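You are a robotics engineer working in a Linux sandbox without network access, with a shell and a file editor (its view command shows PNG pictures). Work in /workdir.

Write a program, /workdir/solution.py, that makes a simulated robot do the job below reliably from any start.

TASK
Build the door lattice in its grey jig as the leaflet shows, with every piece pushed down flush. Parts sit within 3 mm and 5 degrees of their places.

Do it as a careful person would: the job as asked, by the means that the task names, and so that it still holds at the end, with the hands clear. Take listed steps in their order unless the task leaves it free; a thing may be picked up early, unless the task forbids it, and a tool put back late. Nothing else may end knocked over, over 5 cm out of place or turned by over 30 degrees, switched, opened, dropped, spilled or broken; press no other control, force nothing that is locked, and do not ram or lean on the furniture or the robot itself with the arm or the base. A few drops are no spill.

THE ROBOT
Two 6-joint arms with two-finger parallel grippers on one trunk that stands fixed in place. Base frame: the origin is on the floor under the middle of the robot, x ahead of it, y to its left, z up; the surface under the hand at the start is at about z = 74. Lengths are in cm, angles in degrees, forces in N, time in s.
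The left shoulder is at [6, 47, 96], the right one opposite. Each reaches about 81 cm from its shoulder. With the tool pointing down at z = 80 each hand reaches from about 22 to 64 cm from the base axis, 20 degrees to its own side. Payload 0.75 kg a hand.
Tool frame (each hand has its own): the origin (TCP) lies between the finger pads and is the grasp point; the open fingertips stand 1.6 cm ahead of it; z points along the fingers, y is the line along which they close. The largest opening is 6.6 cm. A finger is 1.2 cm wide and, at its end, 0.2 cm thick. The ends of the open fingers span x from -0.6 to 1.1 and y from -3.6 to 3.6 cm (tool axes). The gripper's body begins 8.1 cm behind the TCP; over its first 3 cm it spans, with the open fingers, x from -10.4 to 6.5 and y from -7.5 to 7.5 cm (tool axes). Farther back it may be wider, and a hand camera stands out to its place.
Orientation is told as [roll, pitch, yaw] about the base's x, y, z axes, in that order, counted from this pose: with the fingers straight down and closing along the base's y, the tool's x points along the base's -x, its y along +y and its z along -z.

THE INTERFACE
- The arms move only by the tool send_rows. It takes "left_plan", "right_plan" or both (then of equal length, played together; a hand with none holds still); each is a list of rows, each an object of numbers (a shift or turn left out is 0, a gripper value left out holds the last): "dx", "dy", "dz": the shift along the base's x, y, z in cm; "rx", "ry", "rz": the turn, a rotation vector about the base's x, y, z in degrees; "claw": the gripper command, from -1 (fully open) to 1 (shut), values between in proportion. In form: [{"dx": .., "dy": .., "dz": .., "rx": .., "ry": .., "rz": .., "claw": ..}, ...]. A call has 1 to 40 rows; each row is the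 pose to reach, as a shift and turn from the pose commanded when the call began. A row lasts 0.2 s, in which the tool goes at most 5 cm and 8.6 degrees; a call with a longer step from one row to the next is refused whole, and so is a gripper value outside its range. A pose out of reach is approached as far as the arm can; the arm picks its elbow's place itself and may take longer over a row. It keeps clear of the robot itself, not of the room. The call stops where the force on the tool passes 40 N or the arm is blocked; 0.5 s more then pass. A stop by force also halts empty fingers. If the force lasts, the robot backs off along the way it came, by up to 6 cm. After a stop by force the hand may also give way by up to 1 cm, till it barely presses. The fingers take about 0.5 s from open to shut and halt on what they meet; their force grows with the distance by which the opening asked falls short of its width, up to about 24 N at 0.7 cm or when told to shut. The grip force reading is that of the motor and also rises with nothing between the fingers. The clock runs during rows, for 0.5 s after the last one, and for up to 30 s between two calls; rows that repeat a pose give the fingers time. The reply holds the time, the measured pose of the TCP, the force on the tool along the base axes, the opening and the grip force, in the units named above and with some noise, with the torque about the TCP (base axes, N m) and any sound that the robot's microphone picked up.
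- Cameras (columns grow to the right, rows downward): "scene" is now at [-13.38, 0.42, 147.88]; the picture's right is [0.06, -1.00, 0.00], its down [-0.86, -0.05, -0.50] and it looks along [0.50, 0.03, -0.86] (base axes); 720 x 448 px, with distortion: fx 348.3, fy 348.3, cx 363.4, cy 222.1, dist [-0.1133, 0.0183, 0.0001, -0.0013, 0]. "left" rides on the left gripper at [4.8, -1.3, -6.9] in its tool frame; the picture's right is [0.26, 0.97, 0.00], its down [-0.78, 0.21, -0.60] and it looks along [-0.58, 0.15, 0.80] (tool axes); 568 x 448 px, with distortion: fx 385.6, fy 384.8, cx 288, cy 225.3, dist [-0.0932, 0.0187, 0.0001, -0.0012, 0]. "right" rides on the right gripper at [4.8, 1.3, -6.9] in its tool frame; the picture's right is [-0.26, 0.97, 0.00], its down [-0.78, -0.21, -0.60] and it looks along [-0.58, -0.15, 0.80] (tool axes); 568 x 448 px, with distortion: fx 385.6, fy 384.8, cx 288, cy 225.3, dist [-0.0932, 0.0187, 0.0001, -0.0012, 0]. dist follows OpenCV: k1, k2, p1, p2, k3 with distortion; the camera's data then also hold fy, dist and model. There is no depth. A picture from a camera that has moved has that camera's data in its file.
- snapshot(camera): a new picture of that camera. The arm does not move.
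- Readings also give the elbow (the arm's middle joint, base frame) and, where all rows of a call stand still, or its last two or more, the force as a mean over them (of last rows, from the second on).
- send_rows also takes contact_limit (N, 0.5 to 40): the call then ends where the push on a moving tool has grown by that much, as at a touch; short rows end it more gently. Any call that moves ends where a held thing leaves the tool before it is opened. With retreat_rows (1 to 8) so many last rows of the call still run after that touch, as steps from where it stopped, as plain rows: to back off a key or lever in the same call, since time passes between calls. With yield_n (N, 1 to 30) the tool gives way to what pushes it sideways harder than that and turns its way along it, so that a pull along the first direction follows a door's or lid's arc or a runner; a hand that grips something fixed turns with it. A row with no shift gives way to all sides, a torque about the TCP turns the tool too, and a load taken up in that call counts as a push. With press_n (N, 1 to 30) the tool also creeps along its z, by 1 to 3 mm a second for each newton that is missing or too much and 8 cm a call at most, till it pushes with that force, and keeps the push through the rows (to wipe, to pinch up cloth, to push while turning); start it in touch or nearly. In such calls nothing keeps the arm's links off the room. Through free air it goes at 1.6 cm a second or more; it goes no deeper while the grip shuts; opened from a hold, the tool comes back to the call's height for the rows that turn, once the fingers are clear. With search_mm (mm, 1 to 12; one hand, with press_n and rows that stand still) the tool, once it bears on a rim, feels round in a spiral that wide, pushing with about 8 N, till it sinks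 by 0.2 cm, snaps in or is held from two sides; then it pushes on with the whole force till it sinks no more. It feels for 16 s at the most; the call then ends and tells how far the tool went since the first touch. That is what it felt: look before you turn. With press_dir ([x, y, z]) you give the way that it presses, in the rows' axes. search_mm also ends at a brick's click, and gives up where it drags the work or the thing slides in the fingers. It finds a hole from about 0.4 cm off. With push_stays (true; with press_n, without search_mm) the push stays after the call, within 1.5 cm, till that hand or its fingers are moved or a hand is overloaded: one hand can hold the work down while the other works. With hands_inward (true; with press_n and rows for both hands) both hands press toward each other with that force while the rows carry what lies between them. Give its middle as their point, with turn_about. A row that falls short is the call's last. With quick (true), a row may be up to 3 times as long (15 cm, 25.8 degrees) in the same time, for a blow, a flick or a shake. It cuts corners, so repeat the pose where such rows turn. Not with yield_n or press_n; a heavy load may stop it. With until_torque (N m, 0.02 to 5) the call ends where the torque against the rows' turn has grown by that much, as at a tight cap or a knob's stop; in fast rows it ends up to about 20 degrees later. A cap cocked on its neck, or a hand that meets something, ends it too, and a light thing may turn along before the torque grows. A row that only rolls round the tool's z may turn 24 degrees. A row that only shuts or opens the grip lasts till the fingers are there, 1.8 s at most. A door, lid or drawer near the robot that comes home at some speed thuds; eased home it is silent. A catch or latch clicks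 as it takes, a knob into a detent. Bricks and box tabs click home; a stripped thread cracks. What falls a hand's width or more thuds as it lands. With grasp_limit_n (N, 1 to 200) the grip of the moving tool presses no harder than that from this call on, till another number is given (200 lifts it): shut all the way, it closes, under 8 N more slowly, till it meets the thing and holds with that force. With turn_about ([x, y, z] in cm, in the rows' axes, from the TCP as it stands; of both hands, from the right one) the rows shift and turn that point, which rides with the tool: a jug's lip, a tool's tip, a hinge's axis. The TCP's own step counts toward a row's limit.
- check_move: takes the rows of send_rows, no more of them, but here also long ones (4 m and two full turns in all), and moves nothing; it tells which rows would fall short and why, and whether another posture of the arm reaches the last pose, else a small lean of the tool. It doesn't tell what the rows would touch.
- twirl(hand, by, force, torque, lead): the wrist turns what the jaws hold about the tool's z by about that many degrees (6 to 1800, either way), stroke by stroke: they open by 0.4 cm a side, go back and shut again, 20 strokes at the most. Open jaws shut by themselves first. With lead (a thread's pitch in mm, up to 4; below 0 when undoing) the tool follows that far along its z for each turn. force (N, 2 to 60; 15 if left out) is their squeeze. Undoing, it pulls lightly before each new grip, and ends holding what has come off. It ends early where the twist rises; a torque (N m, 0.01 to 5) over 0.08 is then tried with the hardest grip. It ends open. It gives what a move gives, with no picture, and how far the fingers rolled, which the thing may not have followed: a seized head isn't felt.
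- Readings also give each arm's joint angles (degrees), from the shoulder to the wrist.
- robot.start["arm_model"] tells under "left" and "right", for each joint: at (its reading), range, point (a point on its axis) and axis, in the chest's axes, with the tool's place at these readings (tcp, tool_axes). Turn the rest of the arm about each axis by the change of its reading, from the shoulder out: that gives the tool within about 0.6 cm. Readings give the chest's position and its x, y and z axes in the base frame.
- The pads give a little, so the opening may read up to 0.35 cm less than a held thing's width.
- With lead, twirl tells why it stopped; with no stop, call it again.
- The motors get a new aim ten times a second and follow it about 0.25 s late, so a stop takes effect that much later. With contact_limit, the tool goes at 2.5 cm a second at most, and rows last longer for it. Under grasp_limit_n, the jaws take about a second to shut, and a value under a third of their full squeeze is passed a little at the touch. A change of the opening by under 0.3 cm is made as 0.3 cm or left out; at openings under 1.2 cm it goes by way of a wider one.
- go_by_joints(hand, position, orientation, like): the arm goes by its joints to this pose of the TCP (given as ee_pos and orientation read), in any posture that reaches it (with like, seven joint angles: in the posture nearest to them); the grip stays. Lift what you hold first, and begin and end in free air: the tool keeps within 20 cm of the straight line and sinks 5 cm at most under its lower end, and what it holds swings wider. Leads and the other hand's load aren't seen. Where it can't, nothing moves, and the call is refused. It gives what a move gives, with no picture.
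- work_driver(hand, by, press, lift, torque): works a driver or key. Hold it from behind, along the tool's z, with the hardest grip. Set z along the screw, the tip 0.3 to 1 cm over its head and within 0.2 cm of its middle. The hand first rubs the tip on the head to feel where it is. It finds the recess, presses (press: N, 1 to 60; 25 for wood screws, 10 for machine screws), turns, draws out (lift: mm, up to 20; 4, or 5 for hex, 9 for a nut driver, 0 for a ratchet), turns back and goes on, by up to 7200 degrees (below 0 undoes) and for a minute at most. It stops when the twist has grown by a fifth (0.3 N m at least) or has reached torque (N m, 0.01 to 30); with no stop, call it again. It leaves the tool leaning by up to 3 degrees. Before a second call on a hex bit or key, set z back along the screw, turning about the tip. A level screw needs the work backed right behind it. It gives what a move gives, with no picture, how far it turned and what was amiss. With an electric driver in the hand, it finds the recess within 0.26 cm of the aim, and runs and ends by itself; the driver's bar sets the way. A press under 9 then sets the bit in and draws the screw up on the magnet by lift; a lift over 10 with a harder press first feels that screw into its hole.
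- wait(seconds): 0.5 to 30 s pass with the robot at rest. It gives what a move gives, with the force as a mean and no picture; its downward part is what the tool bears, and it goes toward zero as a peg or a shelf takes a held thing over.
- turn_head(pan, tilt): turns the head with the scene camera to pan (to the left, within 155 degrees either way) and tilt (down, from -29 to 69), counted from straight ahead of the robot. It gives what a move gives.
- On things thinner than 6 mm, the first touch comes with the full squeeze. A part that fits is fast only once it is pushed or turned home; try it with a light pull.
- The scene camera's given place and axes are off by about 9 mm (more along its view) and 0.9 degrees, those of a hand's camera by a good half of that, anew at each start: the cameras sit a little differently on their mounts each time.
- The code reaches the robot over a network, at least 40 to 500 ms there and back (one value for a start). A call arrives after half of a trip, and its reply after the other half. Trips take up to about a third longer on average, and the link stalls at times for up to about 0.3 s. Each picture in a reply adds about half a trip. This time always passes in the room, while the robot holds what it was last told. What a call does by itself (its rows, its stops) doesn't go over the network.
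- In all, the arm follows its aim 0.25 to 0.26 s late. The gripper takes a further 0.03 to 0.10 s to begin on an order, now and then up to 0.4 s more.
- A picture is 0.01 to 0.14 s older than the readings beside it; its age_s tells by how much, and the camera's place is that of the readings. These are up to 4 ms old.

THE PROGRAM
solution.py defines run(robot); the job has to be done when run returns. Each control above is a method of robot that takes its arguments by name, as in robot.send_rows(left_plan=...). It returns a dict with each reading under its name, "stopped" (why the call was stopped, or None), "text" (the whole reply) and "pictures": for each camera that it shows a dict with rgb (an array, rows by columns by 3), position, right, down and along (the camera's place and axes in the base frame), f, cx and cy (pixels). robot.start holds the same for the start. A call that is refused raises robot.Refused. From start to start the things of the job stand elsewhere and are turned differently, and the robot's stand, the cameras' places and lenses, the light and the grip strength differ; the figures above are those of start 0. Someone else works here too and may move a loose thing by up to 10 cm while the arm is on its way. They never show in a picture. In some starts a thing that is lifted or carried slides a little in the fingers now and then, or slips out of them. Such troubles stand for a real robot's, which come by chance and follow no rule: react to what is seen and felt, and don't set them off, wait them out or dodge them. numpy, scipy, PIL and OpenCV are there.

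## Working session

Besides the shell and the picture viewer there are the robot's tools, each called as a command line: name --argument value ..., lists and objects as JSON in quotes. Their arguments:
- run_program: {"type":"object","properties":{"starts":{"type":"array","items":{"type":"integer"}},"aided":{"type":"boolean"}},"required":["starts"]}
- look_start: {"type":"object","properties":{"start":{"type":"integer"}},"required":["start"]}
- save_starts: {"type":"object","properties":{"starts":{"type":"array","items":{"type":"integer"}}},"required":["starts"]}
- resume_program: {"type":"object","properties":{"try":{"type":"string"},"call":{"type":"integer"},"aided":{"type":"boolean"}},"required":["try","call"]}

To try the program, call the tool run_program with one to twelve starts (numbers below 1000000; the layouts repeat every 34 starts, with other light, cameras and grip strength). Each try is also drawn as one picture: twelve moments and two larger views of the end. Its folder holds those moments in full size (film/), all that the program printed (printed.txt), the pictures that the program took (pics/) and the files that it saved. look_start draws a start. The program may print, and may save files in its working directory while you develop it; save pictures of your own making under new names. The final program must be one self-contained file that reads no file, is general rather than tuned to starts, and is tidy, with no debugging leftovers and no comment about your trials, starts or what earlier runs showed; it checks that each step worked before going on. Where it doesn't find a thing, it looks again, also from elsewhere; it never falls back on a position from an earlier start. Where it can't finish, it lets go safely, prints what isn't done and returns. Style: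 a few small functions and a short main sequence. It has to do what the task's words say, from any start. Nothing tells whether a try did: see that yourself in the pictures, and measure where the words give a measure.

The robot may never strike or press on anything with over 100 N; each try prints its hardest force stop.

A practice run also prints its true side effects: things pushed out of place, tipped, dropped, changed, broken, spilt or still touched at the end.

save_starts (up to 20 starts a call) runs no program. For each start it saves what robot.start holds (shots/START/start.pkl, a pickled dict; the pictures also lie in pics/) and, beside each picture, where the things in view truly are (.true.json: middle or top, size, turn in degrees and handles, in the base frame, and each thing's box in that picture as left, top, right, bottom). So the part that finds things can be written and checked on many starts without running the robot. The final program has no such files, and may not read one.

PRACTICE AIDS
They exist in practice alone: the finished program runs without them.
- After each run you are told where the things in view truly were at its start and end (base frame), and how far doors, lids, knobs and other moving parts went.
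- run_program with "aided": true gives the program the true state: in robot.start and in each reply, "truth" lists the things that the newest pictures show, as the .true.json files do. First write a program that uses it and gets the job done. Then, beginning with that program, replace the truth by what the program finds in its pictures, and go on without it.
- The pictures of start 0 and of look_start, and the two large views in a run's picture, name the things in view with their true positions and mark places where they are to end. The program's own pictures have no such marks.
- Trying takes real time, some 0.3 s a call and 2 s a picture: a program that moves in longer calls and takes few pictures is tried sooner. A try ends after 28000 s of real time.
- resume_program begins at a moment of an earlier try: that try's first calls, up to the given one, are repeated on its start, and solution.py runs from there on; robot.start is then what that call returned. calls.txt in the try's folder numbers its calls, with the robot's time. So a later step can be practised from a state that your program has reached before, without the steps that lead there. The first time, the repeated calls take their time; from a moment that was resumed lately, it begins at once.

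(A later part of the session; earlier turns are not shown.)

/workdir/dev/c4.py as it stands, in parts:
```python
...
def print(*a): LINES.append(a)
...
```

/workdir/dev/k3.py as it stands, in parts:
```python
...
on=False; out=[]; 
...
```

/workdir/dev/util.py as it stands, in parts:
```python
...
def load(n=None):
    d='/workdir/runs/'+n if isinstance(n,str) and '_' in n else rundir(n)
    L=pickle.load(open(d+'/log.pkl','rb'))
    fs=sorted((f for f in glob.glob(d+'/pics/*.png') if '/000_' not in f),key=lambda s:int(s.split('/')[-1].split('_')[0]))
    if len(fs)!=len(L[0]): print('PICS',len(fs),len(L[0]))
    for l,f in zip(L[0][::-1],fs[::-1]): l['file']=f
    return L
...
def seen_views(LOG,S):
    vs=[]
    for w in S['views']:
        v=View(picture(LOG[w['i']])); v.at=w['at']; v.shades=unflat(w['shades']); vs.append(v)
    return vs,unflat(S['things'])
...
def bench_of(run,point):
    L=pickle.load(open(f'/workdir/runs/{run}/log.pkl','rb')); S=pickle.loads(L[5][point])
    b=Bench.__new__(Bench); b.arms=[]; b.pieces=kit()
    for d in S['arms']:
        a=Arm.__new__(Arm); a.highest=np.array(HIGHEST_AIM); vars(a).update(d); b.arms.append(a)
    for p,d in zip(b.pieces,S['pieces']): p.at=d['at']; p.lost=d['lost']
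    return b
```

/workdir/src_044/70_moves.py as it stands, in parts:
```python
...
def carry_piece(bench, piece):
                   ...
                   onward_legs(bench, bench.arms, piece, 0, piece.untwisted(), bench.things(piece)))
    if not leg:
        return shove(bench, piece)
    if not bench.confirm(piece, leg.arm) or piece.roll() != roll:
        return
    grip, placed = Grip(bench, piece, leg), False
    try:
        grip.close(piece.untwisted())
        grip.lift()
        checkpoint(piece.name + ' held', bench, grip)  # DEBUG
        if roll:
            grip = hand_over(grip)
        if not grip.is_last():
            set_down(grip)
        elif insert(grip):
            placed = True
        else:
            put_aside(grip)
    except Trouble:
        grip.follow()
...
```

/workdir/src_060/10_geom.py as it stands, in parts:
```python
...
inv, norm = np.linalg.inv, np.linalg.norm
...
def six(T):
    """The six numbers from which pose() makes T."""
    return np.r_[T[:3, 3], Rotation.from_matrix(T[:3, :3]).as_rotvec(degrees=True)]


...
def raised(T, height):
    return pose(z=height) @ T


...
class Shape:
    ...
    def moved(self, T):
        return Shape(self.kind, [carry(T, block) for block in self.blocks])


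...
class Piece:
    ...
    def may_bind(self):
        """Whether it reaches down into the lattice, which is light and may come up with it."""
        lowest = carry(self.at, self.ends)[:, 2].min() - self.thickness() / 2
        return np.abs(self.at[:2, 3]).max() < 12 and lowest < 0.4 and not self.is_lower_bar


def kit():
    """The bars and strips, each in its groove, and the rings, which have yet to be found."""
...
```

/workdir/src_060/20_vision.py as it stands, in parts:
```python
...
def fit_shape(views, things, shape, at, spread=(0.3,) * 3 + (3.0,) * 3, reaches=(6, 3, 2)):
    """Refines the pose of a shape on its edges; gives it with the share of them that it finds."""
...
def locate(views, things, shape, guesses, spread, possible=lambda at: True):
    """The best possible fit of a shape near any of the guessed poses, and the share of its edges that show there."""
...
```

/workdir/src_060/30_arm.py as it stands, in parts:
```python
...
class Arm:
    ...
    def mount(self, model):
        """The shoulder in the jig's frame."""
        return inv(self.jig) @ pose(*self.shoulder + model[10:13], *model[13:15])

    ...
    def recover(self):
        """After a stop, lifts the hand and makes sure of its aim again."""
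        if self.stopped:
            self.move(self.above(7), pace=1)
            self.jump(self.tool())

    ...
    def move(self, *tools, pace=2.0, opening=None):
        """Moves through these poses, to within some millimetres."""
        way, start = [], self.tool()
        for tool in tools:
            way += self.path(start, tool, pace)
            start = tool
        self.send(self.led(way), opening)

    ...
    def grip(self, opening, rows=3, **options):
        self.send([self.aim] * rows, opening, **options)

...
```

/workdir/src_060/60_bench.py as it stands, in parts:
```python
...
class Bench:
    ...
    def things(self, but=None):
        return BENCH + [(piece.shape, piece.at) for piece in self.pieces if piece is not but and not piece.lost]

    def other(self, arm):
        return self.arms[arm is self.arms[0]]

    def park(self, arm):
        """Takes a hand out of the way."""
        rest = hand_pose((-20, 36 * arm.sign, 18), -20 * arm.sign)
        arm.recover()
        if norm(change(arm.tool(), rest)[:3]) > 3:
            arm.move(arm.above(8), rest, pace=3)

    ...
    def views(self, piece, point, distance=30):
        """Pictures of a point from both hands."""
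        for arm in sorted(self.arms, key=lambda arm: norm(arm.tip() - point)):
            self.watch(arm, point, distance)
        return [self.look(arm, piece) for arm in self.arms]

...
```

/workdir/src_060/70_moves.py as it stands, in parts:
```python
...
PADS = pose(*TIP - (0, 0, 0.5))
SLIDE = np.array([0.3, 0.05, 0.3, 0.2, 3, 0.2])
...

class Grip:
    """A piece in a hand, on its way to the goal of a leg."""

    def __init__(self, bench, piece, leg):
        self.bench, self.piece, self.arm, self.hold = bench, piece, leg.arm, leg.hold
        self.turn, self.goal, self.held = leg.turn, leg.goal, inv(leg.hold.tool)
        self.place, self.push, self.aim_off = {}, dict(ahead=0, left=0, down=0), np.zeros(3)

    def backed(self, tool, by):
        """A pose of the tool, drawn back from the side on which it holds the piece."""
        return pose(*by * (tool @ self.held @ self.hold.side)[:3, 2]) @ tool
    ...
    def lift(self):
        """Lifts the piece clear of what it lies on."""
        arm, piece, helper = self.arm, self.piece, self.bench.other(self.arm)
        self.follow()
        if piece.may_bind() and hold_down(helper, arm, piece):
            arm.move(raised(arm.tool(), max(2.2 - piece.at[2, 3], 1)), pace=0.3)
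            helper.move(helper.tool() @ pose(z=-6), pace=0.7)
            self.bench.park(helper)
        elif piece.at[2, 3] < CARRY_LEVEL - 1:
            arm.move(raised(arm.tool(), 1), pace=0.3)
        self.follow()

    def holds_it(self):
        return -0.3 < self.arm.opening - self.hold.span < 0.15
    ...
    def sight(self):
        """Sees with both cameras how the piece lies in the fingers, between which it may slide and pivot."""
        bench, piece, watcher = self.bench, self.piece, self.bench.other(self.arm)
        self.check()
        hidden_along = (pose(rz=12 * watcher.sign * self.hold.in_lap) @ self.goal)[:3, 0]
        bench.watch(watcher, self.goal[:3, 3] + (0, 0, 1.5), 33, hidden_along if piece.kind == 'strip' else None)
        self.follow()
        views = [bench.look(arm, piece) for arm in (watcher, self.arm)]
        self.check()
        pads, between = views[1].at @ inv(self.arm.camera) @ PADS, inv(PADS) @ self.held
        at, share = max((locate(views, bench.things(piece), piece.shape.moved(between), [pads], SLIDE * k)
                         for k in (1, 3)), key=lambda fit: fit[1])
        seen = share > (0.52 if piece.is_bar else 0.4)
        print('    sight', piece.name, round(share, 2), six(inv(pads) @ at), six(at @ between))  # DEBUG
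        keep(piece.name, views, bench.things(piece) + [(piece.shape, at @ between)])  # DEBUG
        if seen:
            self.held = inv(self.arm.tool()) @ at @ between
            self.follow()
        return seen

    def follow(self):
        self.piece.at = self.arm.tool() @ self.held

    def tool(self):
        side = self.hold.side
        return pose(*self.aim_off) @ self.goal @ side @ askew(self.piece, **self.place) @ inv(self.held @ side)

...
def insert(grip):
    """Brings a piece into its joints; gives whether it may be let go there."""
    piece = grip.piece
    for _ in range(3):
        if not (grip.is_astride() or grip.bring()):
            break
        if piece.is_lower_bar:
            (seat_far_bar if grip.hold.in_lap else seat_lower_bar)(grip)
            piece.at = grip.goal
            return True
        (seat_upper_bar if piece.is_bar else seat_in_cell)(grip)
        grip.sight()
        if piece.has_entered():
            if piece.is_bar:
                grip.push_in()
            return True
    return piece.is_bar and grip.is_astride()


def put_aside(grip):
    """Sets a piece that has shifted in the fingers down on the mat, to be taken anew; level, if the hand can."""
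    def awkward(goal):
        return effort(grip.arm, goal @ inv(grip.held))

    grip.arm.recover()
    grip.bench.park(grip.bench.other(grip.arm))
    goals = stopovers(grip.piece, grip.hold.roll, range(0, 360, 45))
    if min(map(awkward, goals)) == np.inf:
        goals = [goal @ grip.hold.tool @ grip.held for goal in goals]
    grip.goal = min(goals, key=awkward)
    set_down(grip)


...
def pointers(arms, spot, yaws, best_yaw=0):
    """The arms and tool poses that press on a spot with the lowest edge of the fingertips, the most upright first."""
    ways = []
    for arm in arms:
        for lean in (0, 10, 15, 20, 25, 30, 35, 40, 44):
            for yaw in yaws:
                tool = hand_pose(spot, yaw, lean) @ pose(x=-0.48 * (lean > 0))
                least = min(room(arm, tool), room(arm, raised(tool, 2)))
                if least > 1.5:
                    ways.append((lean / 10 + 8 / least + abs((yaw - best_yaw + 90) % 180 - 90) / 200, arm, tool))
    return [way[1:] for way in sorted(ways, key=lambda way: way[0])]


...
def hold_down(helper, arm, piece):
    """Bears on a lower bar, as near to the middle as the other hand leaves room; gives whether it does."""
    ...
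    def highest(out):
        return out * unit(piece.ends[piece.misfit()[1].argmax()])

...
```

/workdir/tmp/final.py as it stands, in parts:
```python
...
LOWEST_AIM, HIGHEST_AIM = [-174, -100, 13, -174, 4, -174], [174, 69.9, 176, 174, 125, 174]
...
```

View /workdir/tmp/s.png

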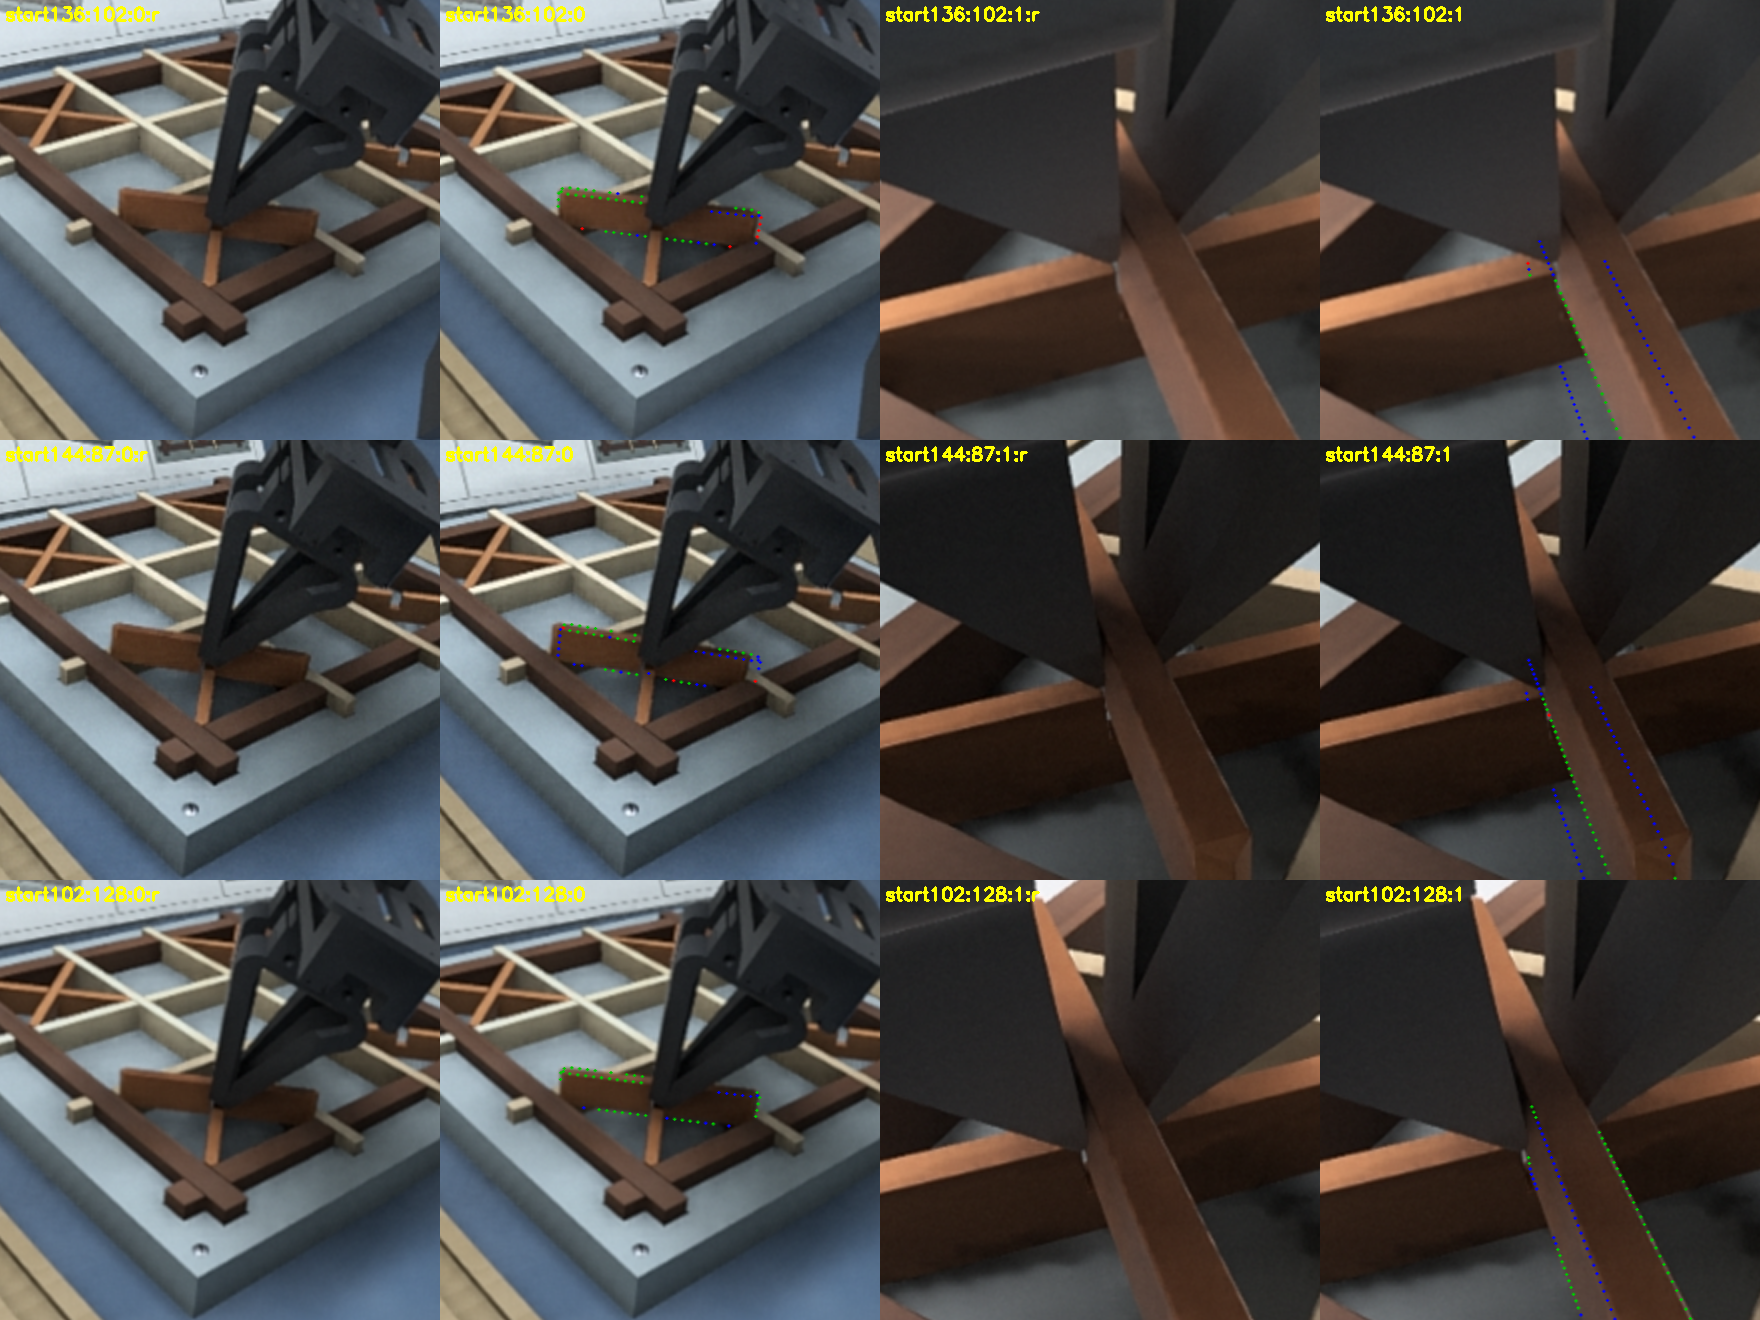

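```bash
cd /workdir && cat > dev/v2.py <<'EOF'
exec(open('/workdir/dev/util.py').read())
C=pickle.load(open('/workdir/tmp/sights.pkl','rb')); part=int(sys.argv[1])
C=[c for c in C if (c['share']<0.56 or abs(c['shift'][1])>0.12 or norm(c['shift'][:3])>0.3) and not c['leg'].startswith('bar 1')][part::2]
cache={}
shapes={p.name:p.shape for p in kit()}
def fmt(c,f): s=six(inv(c['pads'])@f[0]); return f'{f[1]:.2f}({s[0]:5.2f} {s[1]:5.2f} {s[2]:5.2f} {s[4]:4.1f})'
for c in C:
    if c['run'] not in cache: cache={c['run']:load(c['run'])}
    L=cache[c['run']]; vs,th=seen_views(L[0],L[4][c['k']]); th=th[:-1]; sh=shapes[c['name']].moved(c['between'])
    f0=fit_shape(vs,th,sh,c['pads'],SLIDE,(3,2,2))
    f1=locate(vs,th,sh,[c['pads']],SLIDE)
    f3=locate(vs,th,sh,[c['pads']],SLIDE*3)
    g3=locate(vs,th,sh,[c['pads']],SLIDE*[3,.6,3,1,3,1])
    print(c['run'][-7:],c['k'],c['name'],c['nth'],*[fmt(c,f) for f in(f0,f1,f3,g3)],flush=True)
EOF
export OMP_NUM_THREADS=1 OPENBLAS_NUM_THREADS=1; time (python3 dev/v2.py 0 > tmp/c40.txt & python3 dev/v2.py 1 > tmp/c41.txt; wait); cat tmp/c40.txt tmp/c41.txt | sort -k1,1 -k2,2n
```

```text
start73 60 bar 8 1 0.59(-0.05  0.05  0.06 -0.4) 0.69(-0.05  0.08  0.05 -0.7) 0.79(-0.01  0.15 -0.02 -0.6) 0.54(-0.04  0.05  0.39 -2.2)
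start73 82 strip 2 0 0.30(-0.23  0.01  0.15  1.1) 0.90(-0.34  0.01  0.13  1.9) 0.95(-0.40  0.02  0.23  2.5) 0.67(-0.32  0.00  0.10  2.0)
start73 83 strip 2 1 0.93(-0.07  0.01 -0.02 -0.2) 0.92(-0.07  0.01 -0.02 -0.2) 0.93(-0.08  0.02 -0.01 -0.1) 0.93(-0.07  0.01 -0.02 -0.2)
start73 89 strip 2 0 0.81(-0.19  0.02  0.17 -0.9) 0.86(-0.15  0.01  0.08 -1.5) 0.85(-0.23  0.03  0.24 -0.3) 0.83(-0.22  0.02  0.23 -0.5)
start73 96 strip 2 0 0.76(-0.26  0.02  0.25 -0.3) 0.85(-0.29  0.03  0.31 -0.0) 0.84(-0.31  0.03  0.34  0.2) 0.85(-0.30  0.02  0.31 -0.0)
start73 100 strip 2 4 0.73(-0.00  0.01 -0.06 -0.8) 0.84( 0.22 -0.02 -0.43 -3.2) 0.84( 0.22 -0.01 -0.43 -3.2) 0.83( 0.22 -0.01 -0.44 -3.3)
start73 103 strip 2 0 0.83(-0.17  0.02  0.25  0.3) 0.84(-0.17  0.02  0.25  0.3) 0.84(-0.18  0.02  0.26  0.4) 0.80(-0.04 -0.00  0.00 -1.4)
tart102 127 strip 7 0 0.49(-0.01 -0.00 -0.03 -0.7) 0.50(-0.01 -0.00 -0.03 -0.6) 0.55(-0.01 -0.00 -0.03 -0.6) 0.52(-0.01 -0.01 -0.03 -0.8)
tart102 128 strip 7 1 0.41( 0.02  0.01  0.03 -0.2) 0.49( 0.04  0.01  0.03 -0.5) 0.52(-0.02  0.01  0.03  0.6) 0.49( 0.04  0.01  0.05 -0.7)
tart105 63 strip 4 0 0.45(-0.10  0.02  0.00  0.1) 0.45(-0.10  0.02 -0.01  0.3) 0.41( 0.09  0.24 -0.12  0.1) 0.44(-0.11  0.01  0.01 -0.1)
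tart105 83 strip 7 1 0.48(-0.02  0.01  0.03 -3.2) 0.46(-0.03  0.03 -0.01 -2.9) 0.45(-0.01  0.30 -0.15 -3.3) 0.21( 0.29  0.03  0.81 -16.0)
tart105 84 strip 7 2 0.40(-0.04 -0.00 -0.10 -2.1) 0.49( 0.02 -0.03 -0.01 -4.0) 0.54( 0.01 -0.28  0.13 -3.6) 0.48( 0.02 -0.03  0.00 -4.1)
tart105 103 ring 2 0 0.20( 0.07 -0.02  0.07 -0.3) 0.91( 0.17 -0.00  0.40  2.3) 0.90( 0.17 -0.00  0.41  2.3) 0.91( 0.17  0.00  0.40  2.3)
tart106 14 bar 4 0 0.45(-0.11 -0.08 -0.12 -0.3) 0.53(-0.06 -0.06 -0.10 -0.3) 0.51(-0.06 -0.07 -0.12 -0.3) 0.54(-0.06 -0.05 -0.09 -0.3)
tart107 51 strip 2 0 0.19(-0.06 -0.01 -0.00  0.7) 0.56(-0.24 -0.01  0.02  3.0) 0.95(-0.35  0.01  0.24  3.6) 0.49(-0.25  0.00  0.04  3.5)
tart107 104 ring 2 1 0.11( 0.08 -0.02  0.02 -2.3) 0.91( 0.19 -0.04  0.31  2.9) 0.90( 0.19 -0.04  0.31  2.9) 0.90( 0.19 -0.04  0.31  2.9)
tart110 80 strip 6 1 0.53( 0.02  0.04  0.09 -1.2) 0.52( 0.02  0.05  0.08 -1.1) 0.54( 0.05  0.05  0.05 -0.8) 0.57( 0.01  0.03  0.12 -1.4)
tart110 87 strip 7 1 0.47( 0.02  0.00  0.05 -0.5) 0.46( 0.02  0.00  0.05 -0.5) 0.31( 0.32  0.23  0.28 -8.3) 0.15( 0.43  0.01  0.86 -13.9)
tart110 88 strip 7 2 0.52(-0.00  0.00  0.00 -2.4) 0.52(-0.01  0.01 -0.00 -2.3) 0.52( 0.18 -0.01 -0.05 -2.6) 0.51( 0.16  0.00 -0.06 -2.7)
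tart111 63 strip 3 0 0.82( 0.05  0.01  0.26  1.7) 0.77(-0.07  0.01  0.29  1.8) 0.80(-0.07  0.02  0.30  1.7) 0.74(-0.07  0.01  0.29  1.8)
tart111 100 ring 1 0 0.73( 0.04  0.01  0.32  1.8) 0.97( 0.05  0.01  0.33  2.0) 0.97( 0.05  0.01  0.33  2.0) 0.97( 0.05  0.01  0.33  2.0)
tart114 106 strip 7 1 0.55( 0.00 -0.00  0.04 -2.6) 0.55(-0.00 -0.01  0.05 -2.7) 0.41( 0.54  0.27 -0.34 -3.2) 0.50( 0.03 -0.01  0.04 -2.9)
tart116 8 bar 2 0 0.78(-0.29  0.01  0.12 -1.2) 0.79(-0.30  0.01  0.12 -1.1) 0.63(-0.27 -0.03  0.07 -0.3) 0.17(-0.81  0.01 -1.11 -3.4)
tart116 26 bar 5 0 0.60(-0.18  0.03  0.35 -0.6) 0.64(-0.19  0.03  0.36 -0.6) 0.66(-0.19  0.05  0.37 -0.4) 0.58(-0.18  0.01  0.34 -0.7)
tart116 66 strip 2 1 0.37( 0.00  0.01  0.18 -2.4) 0.46( 0.01  0.03  0.19 -3.3) 0.74( 0.01 -0.25  0.18 -2.1) 0.45( 0.01 -0.01  0.19 -3.4)
tart116 67 strip 2 2 0.47(-0.08  0.01 -0.09 -0.2) 0.60(-0.09 -0.00 -0.09 -1.5) 0.73(-0.10  0.33 -0.10 -2.0) 0.57(-0.09  0.01 -0.09 -1.4)
tart116 75 strip 2 0 0.96( 0.05 -0.01  0.29  0.5) 0.97( 0.04  0.00  0.32  0.3) 0.97( 0.04 -0.00  0.31  0.4) 0.97( 0.04 -0.00  0.32  0.3)
tart116 166 strip 7 2 0.51(-0.00  0.06 -0.25  1.4) 0.48(-0.01  0.07 -0.29  1.5) 0.52( 0.01  0.07 -0.34  2.6) 0.51(-0.01  0.07 -0.30  1.8)
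tart116 167 strip 7 3 0.34(-0.04  0.05  0.10 -2.5) 0.43(-0.01  0.06  0.10 -3.4) 0.44(-0.03  0.04  0.21 -5.8) 0.43(-0.02  0.01  0.23 -5.5)
tart116 173 strip 8 0 0.68( 0.14  0.01  0.44 -0.2) 0.65( 0.15  0.01  0.44 -0.2) 0.68( 0.15  0.01  0.44 -0.3) 0.69( 0.14  0.01  0.44 -0.2)
tart117 85 strip 7 1 0.55(-0.09 -0.01 -0.02 -0.0) 0.55(-0.09 -0.01 -0.02 -0.0) 0.52(-0.10 -0.01 -0.02  0.3) 0.52(-0.09 -0.01 -0.02  0.1)
tart119 98 strip 8 0 0.47(-0.03 -0.01  0.01 -1.2) 0.49(-0.02 -0.00 -0.02 -1.3) 0.36( 0.23 -0.04  0.86 14.1) 0.29( 0.41 -0.01  0.73 14.3)
tart136 18 bar 4 0 0.51( 0.04 -0.05 -0.09 -0.1) 0.51( 0.04 -0.05 -0.09 -0.0) 0.49( 0.04 -0.06 -0.10 -0.0) 0.52( 0.04 -0.04 -0.08 -0.0)
tart136 19 bar 4 1 0.55( 0.03  0.01  0.00 -0.2) 0.54( 0.03  0.01 -0.00 -0.1) 0.53( 0.04  0.01 -0.02  0.1) 0.54( 0.03  0.01  0.01 -0.2)
tart136 80 strip 4 0 0.51(-0.00 -0.00  0.00 -0.4) 0.51( 0.00  0.00 -0.01 -0.3) 0.49( 0.01  0.01 -0.03 -0.0) 0.53( 0.00  0.00 -0.01 -0.3)
tart136 94 strip 6 0 0.55(-0.06  0.01  0.03 -0.3) 0.46(-0.03  0.02  0.01 -0.4) 0.25( 0.39  0.13  0.63 -12.4) 0.20( 0.32  0.01  1.09 -13.7)
tart136 102 strip 7 1 0.44(-0.06  0.01  0.02 -0.2) 0.36(-0.10  0.04 -0.02  0.5) 0.42(-0.08  0.36 -0.19 -0.1) 0.15( 0.26  0.03  0.83 -13.2)
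tart136 103 strip 7 2 0.42(-0.04 -0.01  0.01 -0.4) 0.45( 0.32 -0.01 -0.14 -0.6) 0.44(-0.02 -0.02  0.02 -0.7) 0.45( 0.32 -0.01 -0.14 -0.5)
tart136 104 strip 7 3 0.21(-0.26 -0.01  0.06 -4.1) 0.28(-0.25  0.00  0.12 -5.8) 0.28(-0.32 -0.00  0.15 -6.0) 0.28(-0.31  0.01  0.15 -6.3)
tart137 77 strip 4 0 0.55( 0.07  0.01  0.04 -0.2) 0.53( 0.07  0.01  0.04 -0.2) 0.55( 0.07  0.01  0.04 -0.2) 0.54( 0.07  0.01  0.05 -0.3)
tart137 97 strip 7 1 0.49( 0.01 -0.03 -0.02 -0.2) 0.50( 0.01 -0.02 -0.03 -0.2) 0.40( 0.50  0.16 -0.35 -0.6) 0.52( 0.01 -0.02 -0.04 -0.1)
tart138 90 strip 7 1 0.54(-0.07  0.01  0.01 -0.5) 0.54(-0.08  0.00  0.01 -0.6) 0.45( 0.37  0.43 -0.47 -0.7) 0.16( 0.17  0.02  0.29 -10.9)
tart138 107 ring 2 0 0.21( 0.08  0.00  0.01 -0.6) 0.90( 0.20  0.00  0.25  0.4) 0.90( 0.20 -0.00  0.25  0.5) 0.90( 0.20  0.00  0.25  0.5)
tart138 119 ring 4 0 0.11(-0.13 -0.00  0.06  1.1) 0.94(-0.02 -0.00  0.57  0.5) 0.93(-0.02 -0.00  0.57  0.5) 0.93(-0.02 -0.00  0.57  0.5)
tart139 96 ring 1 0 0.98(-0.01  0.00  0.31  2.6) 0.98(-0.01  0.00  0.31  2.6) 0.98(-0.01  0.00  0.31  2.6) 0.98(-0.01 -0.00  0.31  2.6)
tart140 68 strip 4 0 0.48(-0.08  0.01  0.02 -0.4) 0.47(-0.08  0.01  0.00 -0.2) 0.45(-0.08  0.01  0.01 -0.2) 0.47(-0.09  0.00  0.03 -0.6)
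tart140 90 strip 7 2 0.51(-0.02 -0.00 -0.05 -1.3) 0.51(-0.02 -0.01 -0.05 -1.3) 0.33(-0.01  0.00 -0.02 -1.7) 0.48(-0.02  0.00 -0.07 -1.1)
tart140 93 strip 7 0 0.39(-0.01  0.01  0.02 -2.6) 0.43(-0.04  0.04 -0.01 -2.4) 0.44(-0.04  0.01  0.01 -2.1) 0.40(-0.03  0.03  0.02 -2.8)
tart141 61 strip 3 0 0.53(-0.04 -0.00  0.02 -1.3) 0.47(-0.21  0.00  0.05 -1.4) 0.49(-0.21 -0.01  0.03 -1.3) 0.50( 0.06  0.01  0.05 -1.8)
tart141 68 strip 4 0 0.54(-0.01  0.01 -0.02 -0.1) 0.55(-0.01  0.01 -0.03 -0.0) 0.54(-0.01  0.01 -0.02 -0.0) 0.54(-0.01  0.01 -0.01 -0.1)
tart141 79 strip 5 4 0.03( 0.01 -0.01  0.01  0.1) 0.12(-0.61 -0.05  0.14  0.9) 0.15(-0.48 -0.21 -0.90  9.7) 0.11(-0.95 -0.00  0.20  7.2)
tart143 98 strip 7 1 0.46( 0.10 -0.01  0.13 -0.7) 0.51( 0.12 -0.01  0.14 -1.0) 0.44( 0.72  0.27 -0.28 -1.6) 0.53( 0.12 -0.00  0.13 -1.0)
tart144 67 strip 4 0 0.48(-0.01 -0.01 -0.01  0.1) 0.48(-0.01 -0.01 -0.01  0.2) 0.46(-0.01 -0.01 -0.01  0.1) 0.48(-0.01 -0.01 -0.02  0.3)
tart144 87 strip 7 1 0.38(-0.06  0.01  0.02 -2.7) 0.39(-0.06  0.02  0.00 -2.6) 0.40( 0.23  0.31 -0.28 -3.0) 0.38( 0.16  0.01 -0.07 -3.2)
tart144 88 strip 7 2 0.38(-0.09  0.02 -0.16 -4.4) 0.43(-0.11  0.00 -0.09 -5.6) 0.48(-0.37 -0.27  0.18 -6.6) 0.19( 0.25 -0.03 -0.46 -0.1)
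tart144 89 strip 7 3 0.31(-0.07  0.00 -0.02  0.1) 0.33(-0.36 -0.00  0.07  0.2) 0.48(-0.36 -0.24  0.19  0.5) 0.32(-0.36 -0.01  0.07  0.2)
real	0m24.971s
user	0m49.125s
sys	0m0.387s
```

```bash
cd /workdir && python3 - <<'EOF'
p='/workdir/src/70_moves.py'; s=open(p).read()
def rep(a,b):
    global s
    assert s.count(a)==1,(a,s.count(a)); s=s.replace(a,b)
rep('''        pads, between = views[1].at @ inv(self.arm.camera) @ PADS, inv(PADS) @ self.held
        at, share = max((locate(views, bench.things(piece), piece.shape.moved(between), [pads], SLIDE * k)
                         for k in (1, 3)), key=lambda fit: fit[1])
        seen = share > (0.52 if piece.is_bar else 0.4)
''','''        pads, between = views[1].at @ inv(self.arm.camera) @ PADS, inv(PADS) @ self.held
        at, share = locate_slid(views, bench.things(piece), piece.shape.moved(between), pads)
        seen = share > (0.44 if piece.is_bar else 0.33)
''')
rep('''class Grip:
''','''def locate_slid(views, things, shape, pads):
    """The best fit of a held shape, and its score; a slide is believed only where it fits clearly better."""
    fits = [locate(views, things, shape, [pads], SLIDE * k) for k in (1, 3)]
    fits.append(fit_shape(views, things, shape, pads, SLIDE, (3, 2, 2)))
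    return max(((at, share - min(0.35 * norm((at - pads)[:3, 3]), 0.12)) for at, share in fits), key=lambda fit: fit[1])


class Grip:
''')
rep('''        self.place, self.push, self.aim_off = {}, dict(ahead=0, left=0, down=0), np.zeros(3)

''','''        self.place, self.push, self.aim_off = {}, dict(ahead=0, left=0, down=0), np.zeros(3)
        self.worked_in = False

''')
rep('''        """Lifts the piece clear of what it lies on."""
''','''        """Lifts the piece clear of what it lies on; where it may bind, the other hand holds the lattice down."""
''')
rep('''        if piece.may_bind() and hold_down(helper, arm, piece):
''','''        if (self.worked_in or piece.may_bind()) and hold_down(helper, arm, piece):
''')
rep('''            arm.move(raised(arm.tool(), 1), pace=0.3)
        self.follow()
''','''            arm.move(raised(arm.tool(), 1), pace=0.3)
        self.worked_in = False
        self.follow()
''')
rep('''        (seat_upper_bar if piece.is_bar else seat_in_cell)(grip)
''','''        grip.worked_in = True
        (seat_upper_bar if piece.is_bar else seat_in_cell)(grip)
''')
rep('''    grip.arm.recover()
    grip.bench.park(grip.bench.other(grip.arm))
    goals =''','''    grip.lift()
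    grip.arm.recover()
    grip.bench.park(grip.bench.other(grip.arm))
    goals =''')
open(p,'w').write(s)
EOF
python3 dev/k3.py 059_start141 'strip 5' 30 700; python3 dev/k3.py 059_start116 'strip 2' 30 600;  python3 dev/k3.py 059_start116 'strip 5' 30 600; grep "end stop" runs/059_start141/dbg.txt runs/059_start116/dbg.txt
```

```text
== 059_start141 strip 5
right (0, 0.0, 0.0, 0, 10) ->-20.,0. c8.3: M72 0.95(4.3,-17.6,-1.00 y0 p-0 r-0) g0.43 S73 0.83(-20.2,0.3,3.07 y90 p1 r-0)
left (0, 2.7, 0.0, 180, 30) ->6.6,6.6 c4.1: M74 1.0(-19.9,0.0,-1.30 y89 p-0 r-0) g0.38 S75 0.76(6.5,6.9,2.86 y135 p0 r0) S76 0.72(6.7,6.5,1.33 y135 p-2 r0) S77 0.77(6.5,6.6,1.39 y135 p-1 r-1) S78 0.75(6.5,6.7,1.42 y135 p-2 r-0) S79 0.16(-20.4,-0.1,3.50 y135 p10 r-0)
left (0, 2.7, 0.0, 180, 30) ->6.6,6.6 c4.5: M80 0.3(-19.7,0.3,-1.30 y136 p0 r-0) M81 0.45(-19.3,-0.2,-1.83 y136 p0 r-1) k0.96 M82 0.97(-19.0,-0.0,-1.87 y-44 p0 r-89)
right (90, 1.4, 0.0, 0, 0) ->-19.,0. c1.9: M83 0.99(-19.1,0.0,-1.85 y-44 p-0 r-89) g1.51 S84 0.98(-18.9,-0.0,3.01 y-0 p0 r-45)
left (0, 2.7, 0.0, 180, 0) ->-20.,0. c9.1: g0.38 S85 0.86(-20.2,0.1,3.09 y90 p0 r-0) M86 0.99(10.2,-0.0,-0.09 y90 p0 r-3) M87 1.0(3.3,-0.0,-0.13 y90 p0 r-2) M88 0.99(-3.3,0.0,-0.06 y90 p0 r-1) M89 0.97(-10.2,-0.0,-0.03 y90 p0 r4) M90 1.0(-0.0,10.2,-0.00 y0 p0 r4) M91 0.94(-0.0,3.3,-0.02 y-0 p-0 r1) M92 0.98(0.0,-3.3,-0.02 y-0 p-0 r1) M93 1.0(0.0,-10.2,-0.04 y-0 p0 r-1) M94 0.95(6.6,6.6,0.03 y45 p-1 r0) M95 0.98(6.6,-6.6,-0.03 y-45 p0 r1) M96 0.99(-6.6,6.6,0.03 y135 p-0 r-1) M97 0.99(-6.6,-6.6,-0.10 y-135 p-0 r-0)
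left (0, 2.0, 0.0, 180, 34) ->6.6,6.6 c4.2: M98 1.0(-19.9,-0.1,-1.30 y90 p-0 r-0) g0.38 S99 0.67(6.6,6.9,2.73 y136 p0 r0) S100 0.67(6.7,6.6,1.31 y135 p-2 r0) M101 0.95(6.6,6.6,1.37 y135 p-1 r-2)
left (0, 2.7, 0.0, 180, 34) ->6.6,6.6 c3.8: M102 0.86(6.6,6.6,1.37 y135 p-1 r-2) g0.38 S103 0.76(6.5,6.6,1.34 y135 p-5 r0) M104 0.99(6.5,6.6,1.33 y135 p-5 r-1) P M105 0.98(6.6,6.6,0.01 y135 p1 r-0) P M106 0.98(6.7,6.5,-0.02 y135 p-0 r-1)
== 059_start116 strip 2
right (0, 2.2, -0.4, -90, 25) ->6.6,-6.6 c12.8: M63 0.95(-7.7,-21.2,-1.00 y0 p-0 r-0) TH0.98 -0.08 0.06 -0.03 g3.77 S65 0.86(6.3,-6.4,2.42 y135 p-0 r-1) S66 0.74(6.9,-7.0,1.29 y135 p-1 r-2) S67 0.73(6.0,-6.7,1.60 y134 p0 r-2) S68 0.67(5.7,-7.3,2.95 y135 p-0 r-1) S69 0.76(-20.4,0.2,2.51 y136 p-0 r2)
right (0, 2.2, -0.4, -90, 25) ->6.6,-6.6 c13.2: M70 0.06(-20.2,-0.3,-1.30 y134 p-0 r0) M71 0.27(-20.3,-0.7,-2.38 y144 p0 r2) k0.96 M72 1.0(-20.3,-0.7,-1.82 y-45 p-0 r90)
right (-90, -1.4, 0.0, 180, 0) ->-19.,0. c1.7: M73 0.95(-20.3,-0.7,-1.80 y-45 p-0 r90) g1.5 S74 0.94(-19.1,0.3,2.95 y-179 p0 r44)
left (0, 2.7, 0.0, 180, 0) ->-20.,0. c17.8: g0.4 S75 0.97(-20.1,0.3,2.43 y90 p1 r0)
right (0, 2.2, -0.4, -90, 30) ->6.6,-6.6 c12.8: M76 0.99(-20.0,0.1,-1.30 y90 p-0 r0) TH1.0 0.1 -0. -0. g3.77 S78 0.92(6.4,-6.8,2.51 y135 p0 r-0) S79 0.98(6.6,-6.6,0.96 y135 p-1 r-1) M80 1.0(6.6,-6.6,0.90 y-46 p0 r2) M81 0.99(10.2,0.0,-0.11 y90 p0 r-2) M82 1.0(3.3,0.0,-0.11 y90 p0 r-3) M83 1.0(-3.3,-0.0,-0.07 y90 p0 r-2) M84 0.99(-10.2,-0.0,-0.10 y90 p0 r5) M85 1.0(0.0,10.2,-0.08 y-0 p0 r3) M86 0.94(0.0,3.3,0.00 y0 p0 r1) M87 1.0(0.0,-3.3,-0.04 y-0 p-0 r1) M88 1.0(-0.0,-10.2,-0.08 y-0 p0 r-1) M89 0.97(6.6,6.6,-0.02 y45 p-1 r0) P M90 0.99(6.6,-6.6,-0.08 y-45 p0 r5)
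== 059_start116 strip 5
right (0, 0.0, 0.0, 0, 10) ->-20.,0. c8.8: M103 0.91(4.3,-17.6,-1.00 y-0 p0 r0) g0.42 S104 0.88(-20.5,-0.3,2.58 y90 p-1 r-0)
left (0, 2.7, 0.0, 180, 34) ->6.6,6.6 c4.5: M105 1.0(-19.7,0.2,-1.30 y90 p-0 r-0) g0.38 S106 0.86(6.7,6.8,2.73 y135 p-0 r-0) S107 0.91(6.6,6.6,1.24 y135 p-3 r-0) M108 0.99(6.6,6.6,1.22 y135 p-3 r-2) M109 1.0(6.6,6.6,1.22 y135 p-3 r-2) M110 1.0(6.6,6.6,1.22 y135 p-3 r-2) M111 0.99(6.6,6.6,1.22 y135 p-3 r-2) M112 1.0(6.6,6.6,1.22 y135 p-3 r-2) M113 1.0(6.6,6.6,1.22 y135 p-3 r-2)
left (0, 2.0, 0.0, 180, 34) ->6.6,6.6 c4.4: M114 0.94(6.6,6.6,1.22 y135 p-3 r-2) g0.38 S115 0.79(6.5,6.6,1.21 y135 p-3 r0) M116 1.0(6.6,6.6,1.18 y135 p-3 r-2) M117 0.99(10.2,0.0,-0.11 y90 p0 r-2) M118 1.0(3.3,0.0,-0.11 y90 p0 r-3) M119 0.99(-3.3,-0.0,-0.06 y90 p-0 r-2) M120 0.99(-10.2,-0.0,-0.07 y90 p-0 r5) M121 1.0(0.0,10.2,-0.05 y0 p-0 r4) M122 0.99(0.0,3.3,-0.05 y-0 p0 r2) M123 0.99(0.0,-3.3,-0.05 y-0 p-0 r1) M124 0.99(0.0,-10.2,-0.06 y-0 p-0 r-2) M125 0.98(6.6,6.6,-0.01 y45 p-1 r-0) M126 1.0(6.6,-6.6,-0.09 y-45 p0 r2) M127 0.99(-6.6,6.6,-0.10 y135 p-0 r-1) M128 1.0(-6.6,-6.6,-0.08 y-135 p0
left (0, 2.0, 0.0, 180, 38) ->6.6,6.6 c4.4: M134 0.92(6.6,6.6,1.16 y135 p-3 r-2) g0.38 S135 0.63(6.7,6.5,1.25 y135 p-5 r-0) M136 1.0(6.6,6.6,0.85 y135 p-5 r-0) M137 0.99(6.6,6.6,0.85 y135 p-5 r-1) M138 0.99(6.6,6.6,0.85 y135 p-5 r-1) M139 1.0(6.6,6.6,0.85 y135 p-5 r-0) M140 1.0(6.6,6.6,0.85 y135 p-5 r-1) M141 1.0(6.6,6.6,0.85 y135 p-5 r-1)
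left (0, 2.7, 0.0, 180, 34) ->6.6,6.6 c4.4: M142 0.82(6.6,6.6,0.85 y135 p-5 r-1) g0.4 S143 0.85(6.5,6.5,0.92 y135 p-1 r0) M144 0.99(6.6,6.6,0.81 y135 p-1 r-2) M145 0.99(10.2,0.0,-0.11 y90 p0 r-2) M146 1.0(3.3,0.0,-0.08 y90 p0 r-3) M147 1.0(-3.3,-0.0,-0.08 y90 p-0 r-2) M148 1.0(-10.2,-0.0,-0.08 y90 p-0 r5) M149 1.0(0.0,10.2,-0.06 y0 p-0 r5) M150 0.98(0.0,3.3,-0.04 y-0 p0 r2) M151 1.0(0.0,-3.3,-0.05 y-0 p-0 r1) M152 0.99(0.0,-10.2,-0.07 y-0 p-0 r-2) M153 0.97(6.6,6.6,-0.01 y45 p-1 r-1) M154 1.0(6.6,-6.6,-0.09 y-45 p0 r3) M155 1.0(-6.6,6.6,-0.08 y135 p0 r-1) M156 0.99(-6.6,-6.6,-0.08 y-135 p0 r1)
runs/059_start141/dbg.txt:  end stop left 69.9 70.58375759535063 [ 3.64 -5.06  8.64]
runs/059_start141/dbg.txt:  end stop right 68.10000000000001 67.74011365688658 [ 5.02 10.29 11.13]
runs/059_start116/dbg.txt:  end stop left 65.7 65.3942619031674 [ 4.32 -5.5  13.52]
runs/059_start116/dbg.txt:  end stop right 68.10000000000001 67.30942119502775 [ 3.79 12.43 12.43]
```

```bash
cd /workdir && python3 - <<'EOF'
p='/workdir/src/70_moves.py'; s=open(p).read()
a="for lean in (0, 10, 15, 20, 25, 30, 35, 40, 44):"; assert s.count(a)==1
s=s.replace(a,"for lean in (0, 10, 15, 20, 25, 30, 35, 40, 44, 48):"); open(p,'w').write(s)
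EOF
cat > dev/v3.py <<'EOF'
exec(open('/workdir/dev/util.py').read())
b=bench_of('059_start116','strip 4 done')
for hi in (65,66,67,68,69.9):
    for a in b.arms: a.highest=np.array(HIGHEST_AIM); a.highest[1]=hi
    row=[]
    for spot in ((6.6,6.6,.7),(6.6,-6.6,.7),(10.2,0,.7),(10.2,10.2,.7),(10.2,-10.2,.7),(6.6,0,.7),(8.2,1.6,.7)):
        w=pointers(b.arms,spot,range(-90,91,15))
        row.append(round(np.degrees(np.arccos(-w[0][1][2,2]))) if w else None)
    print(hi,row)
print(six(b.arms[0].jig))
EOF
python3 dev/v3.py; python3 dev/final.py tmp/final_check.py; python3 dev/mk.py dev/e12.py && head -30 dev/mock.py && timeout 550 python3 dev/mock.py 2>&1 | tail -8
```

```text
65 [48, 30, None, 48, 35, 44, None]
66 [44, 30, None, 48, 35, 44, None]
67 [44, 30, None, 48, 35, 44, None]
68 [44, 30, None, 48, 35, 40, 48]
69.9 [44, 30, 48, 44, 30, 40, 48]
[58.22 -2.42 76.1   0.    0.   -0.13]
1712 lines; over 120: []
long functions [('cast', 24), ('carry_piece', 28), ('install', 23), ('__init__', 25)]
# a crude stand-in for the robot, to shake out errors in the code: mock.py [drop call] [drop mode]
import sys,pickle,time,os
os.chdir('/workdir/tmp'); QUIET=('      ','    look')
exec(compile(open('/workdir/solution.py').read(),'solution.py','exec'))
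def print(*a):
    s=' '.join(map(str,a))
    if not s.startswith(QUIET): say(s[:170])
L=pickle.load(open('/workdir/runs/013_start0/log.pkl','rb')); ST=L[3]; SCENE=[l for l in L[0] if l['cam']=='scene'][0]['pic']; del L
JIG=pose(56.3,-3,76.1); rng=np.random.default_rng(1)
EVENTS=eval(sys.argv[1]) if len(sys.argv)>1 else {}
class Robot:
    class Refused(Exception): pass
    def __init__(s):
        s.start=ST; s.a={k:Arm(s,k) for k in ('left','right')}; s.P=kit(); s.held={}; s.lifts=0; s.timer=None
        for a in s.a.values(): a.jig=JIG; a.cmd=a.read_tool(a.q); a.want=6.6
        for p,(x,y,r) in zip(s.P[16:],((19.5,-30,10),(3.8,-34.8,30),(-6.2,-36.9,50),(-20,-29,70))): p.at=pose(x,y,-1.3,rz=r)
        if STATE:
            for p,d in zip(s.P,pickle.loads(zlib.decompress(base64.b64decode(STATE)))['pieces']):
                if not d.get('lost'): p.at=d['at']
        for p in s.P[:EVENTS.get('skip',0)]: p.at=p.place
    def reply(s,stopped=None):
        r=dict(stopped=stopped,text='')
        for k,a in s.a.items():
            T=a.read_tool(a.q); r[k+'_ee_pos']=T[:3,3].tolist(); r[k+'_orientation']=Rotation.from_matrix((T@DOWN)[:3,:3]).as_euler('xyz',degrees=True).tolist()
            r[k+'_grip_width']=a.opening; r[k+'_joint angles']=[0]*7
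        return r
    def follow(s,a):
        aim=joint_angles(pose(*-a.shoulder)@a.cmd); d,f=droop_and_friction(a.q); before=a.tip(); a.q=np.clip(a.q,aim+d-f,aim+d+f)
        if a.side in s.held: p,H=s.held[a.side]; p.at=a.tool()@H
        elif a.want<0.1 or abs(a.want-4.2)<.01:
    measure ring 1 1.0 [-0.   -0.01  1.6  -0.01  0.02 -0.03] [ 6.6  -0.01  1.5  -0.02  0.01 44.97]
Traceback (most recent call last):
  File "/workdir/dev/mock.py", line 97, in <module>
    build(b); b.clear()
    ~~~~~^^^
  File "solution.py", line 1719, in build
  File "solution.py", line 1713, in install
Trouble: ring 1 does not go in
```

```bash
cd /workdir && cat > dev/v4.py <<'EOF'
exec(open('/workdir/dev/util.py').read())
import os
R=[]
for r in sorted(os.listdir('/workdir/runs')):
    if r[:3] in('051','052','055','059'):
        try: b=bench_of(r,'bar 1 done')
        except Exception as e: continue
        row=[]
        for spot in ((6.6,6.6,.7),(6.6,-6.6,.7),(6.6,0,.7)):
            w=pointers(b.arms,spot,range(-90,91,15))
            row.append(round(np.degrees(np.arccos(-w[0][1][2,2]))) if w else None)
        for a in b.arms: a.highest=np.array(HIGHEST_AIM)
        d=[norm((np.array([6.6,6.6*a.sign,0])-a.mount(a.model)[:3,3])[:2]) for a in b.arms]
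        print(r,int(r[9:])%34,six(b.arms[0].jig)[[0,1,5]],np.array(d),row)
EOF
python3 dev/v4.py | sort -k2,2n
```

```text
055_start102 0 [56.88 -1.61  0.39] [71.4  68.13] [44, 30, 44]
059_start136 0 [57.75 -3.8  -0.09] [71.45 68.11] [44, 30, 44]
052_start103 1 [56.49 -2.71  0.18] [71.29 68.24] [40, 30, 44]
059_start137 1 [58.84 -3.54 -0.66] [71.25 68.27] [40, 30, 44]
051_start104 2 [57.67 -4.07 -0.85] [71.07 68.57] [40, 35, 48]
059_start138 2 [53.08 -1.7   0.18] [71.03 68.54] [40, 35, 48]
055_start105 3 [56.27 -3.03  0.11] [71.65 68.1 ] [44, 35, 44]
059_start139 3 [52.96 -2.97 -0.39] [71.57 68.17] [44, 30, 44]
052_start106 4 [57.29 -1.19 -0.49] [71.6  68.07] [44, 30, 44]
055_start106 4 [57.3  -1.18 -0.5 ] [71.64 68.07] [44, 30, 44]
059_start140 4 [57.7  -3.08  0.13] [71.6  68.04] [44, 30, 44]
051_start73 5 [57.56 -4.89 -1.19] [72.16 67.37] [44, 30, 40]
052_start73 5 [57.57 -4.89 -1.2 ] [72.11 67.34] [44, 30, 40]
055_start107 5 [57.13 -2.41  0.07] [72.12 67.24] [44, 30, 44]
055_start73 5 [57.56 -4.89 -1.18] [72.12 67.39] [44, 30, 44]
059_start141 5 [56.65 -1.24  0.53] [72.   67.29] [44, 30, 44]
051_start108 6 [56.04 -0.95  0.24] [71.99 68.91] [44, 35, 48]
051_start75 7 [55.88 -1.46  0.43] [71.16 67.84] [40, 30, 44]
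052_start109 7 [56.15 -0.94  1.13] [71.18 68.03] [40, 30, 44]
059_start143 7 [55.43 -1.2   0.29] [71.2 68. ] [44, 30, 44]
055_start110 8 [55.37 -1.27  1.23] [71.73 68.2 ] [44, 30, 44]
059_start144 8 [55.95 -3.87 -0.03] [71.76 68.11] [44, 30, 44]
051_start77 9 [56.16 -3.6   0.01] [71.16 68.43] [40, 35, 44]
055_start111 9 [56.21 -5.55 -0.48] [71.26 68.42] [40, 30, 44]
051_start112 10 [56.9  -3.68  0.05] [71.99 67.86] [44, 30, 44]
052_start112 10 [56.9  -3.69  0.06] [71.99 67.83] [44, 30, 44]
052_start113 11 [57.64 -1.5  -0.12] [72.31 68.64] [44, 35, 48]
055_start114 12 [55.87 -2.82 -0.12] [71.62 68.09] [44, 30, 44]
052_start115 13 [57.68 -3.76 -0.06] [71.46 68.04] [40, 30, 44]
059_start116 14 [58.22 -2.42 -0.13] [71.39 67.35] [44, 30, 44]
051_start83 15 [55.85 -3.31 -0.48] [71.71 68.4 ] [44, 30, 44]
052_start83 15 [55.86 -3.32 -0.45] [71.71 68.42] [44, 30, 44]
059_start117 15 [56.61 -4.64 -0.23] [71.69 68.48] [44, 35, 48]
051_start118 16 [55.11 -0.31  0.31] [71.4  67.59] [40, 30, 40]
059_start119 17 [56.77 -2.8   0.15] [71.31 67.65] [44, 35, 48]
052_start120 18 [54.26 -3.94  0.04] [71.54 68.41] [44, 30, 44]
052_start121 19 [56.69 -2.73 -0.27] [71.6  68.16] [44, 30, 44]
```

```bash
cd /workdir && sed -i 's/for lean in (0, 10, 15, 20, 25, 30, 35, 40, 44, 48):/for lean in (0, 10, 15, 20, 25, 30, 35, 40, 44):/' src/70_moves.py && diff -r src_060 src | grep -c '^[<>]'; python3 dev/final.py tmp/final_check.py; python3 dev/mk.py dev/e12.py && echo built
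```

```text
55
1712 lines; over 120: []
long functions [('cast', 24), ('carry_piece', 28), ('install', 23), ('__init__', 25)]
built
```

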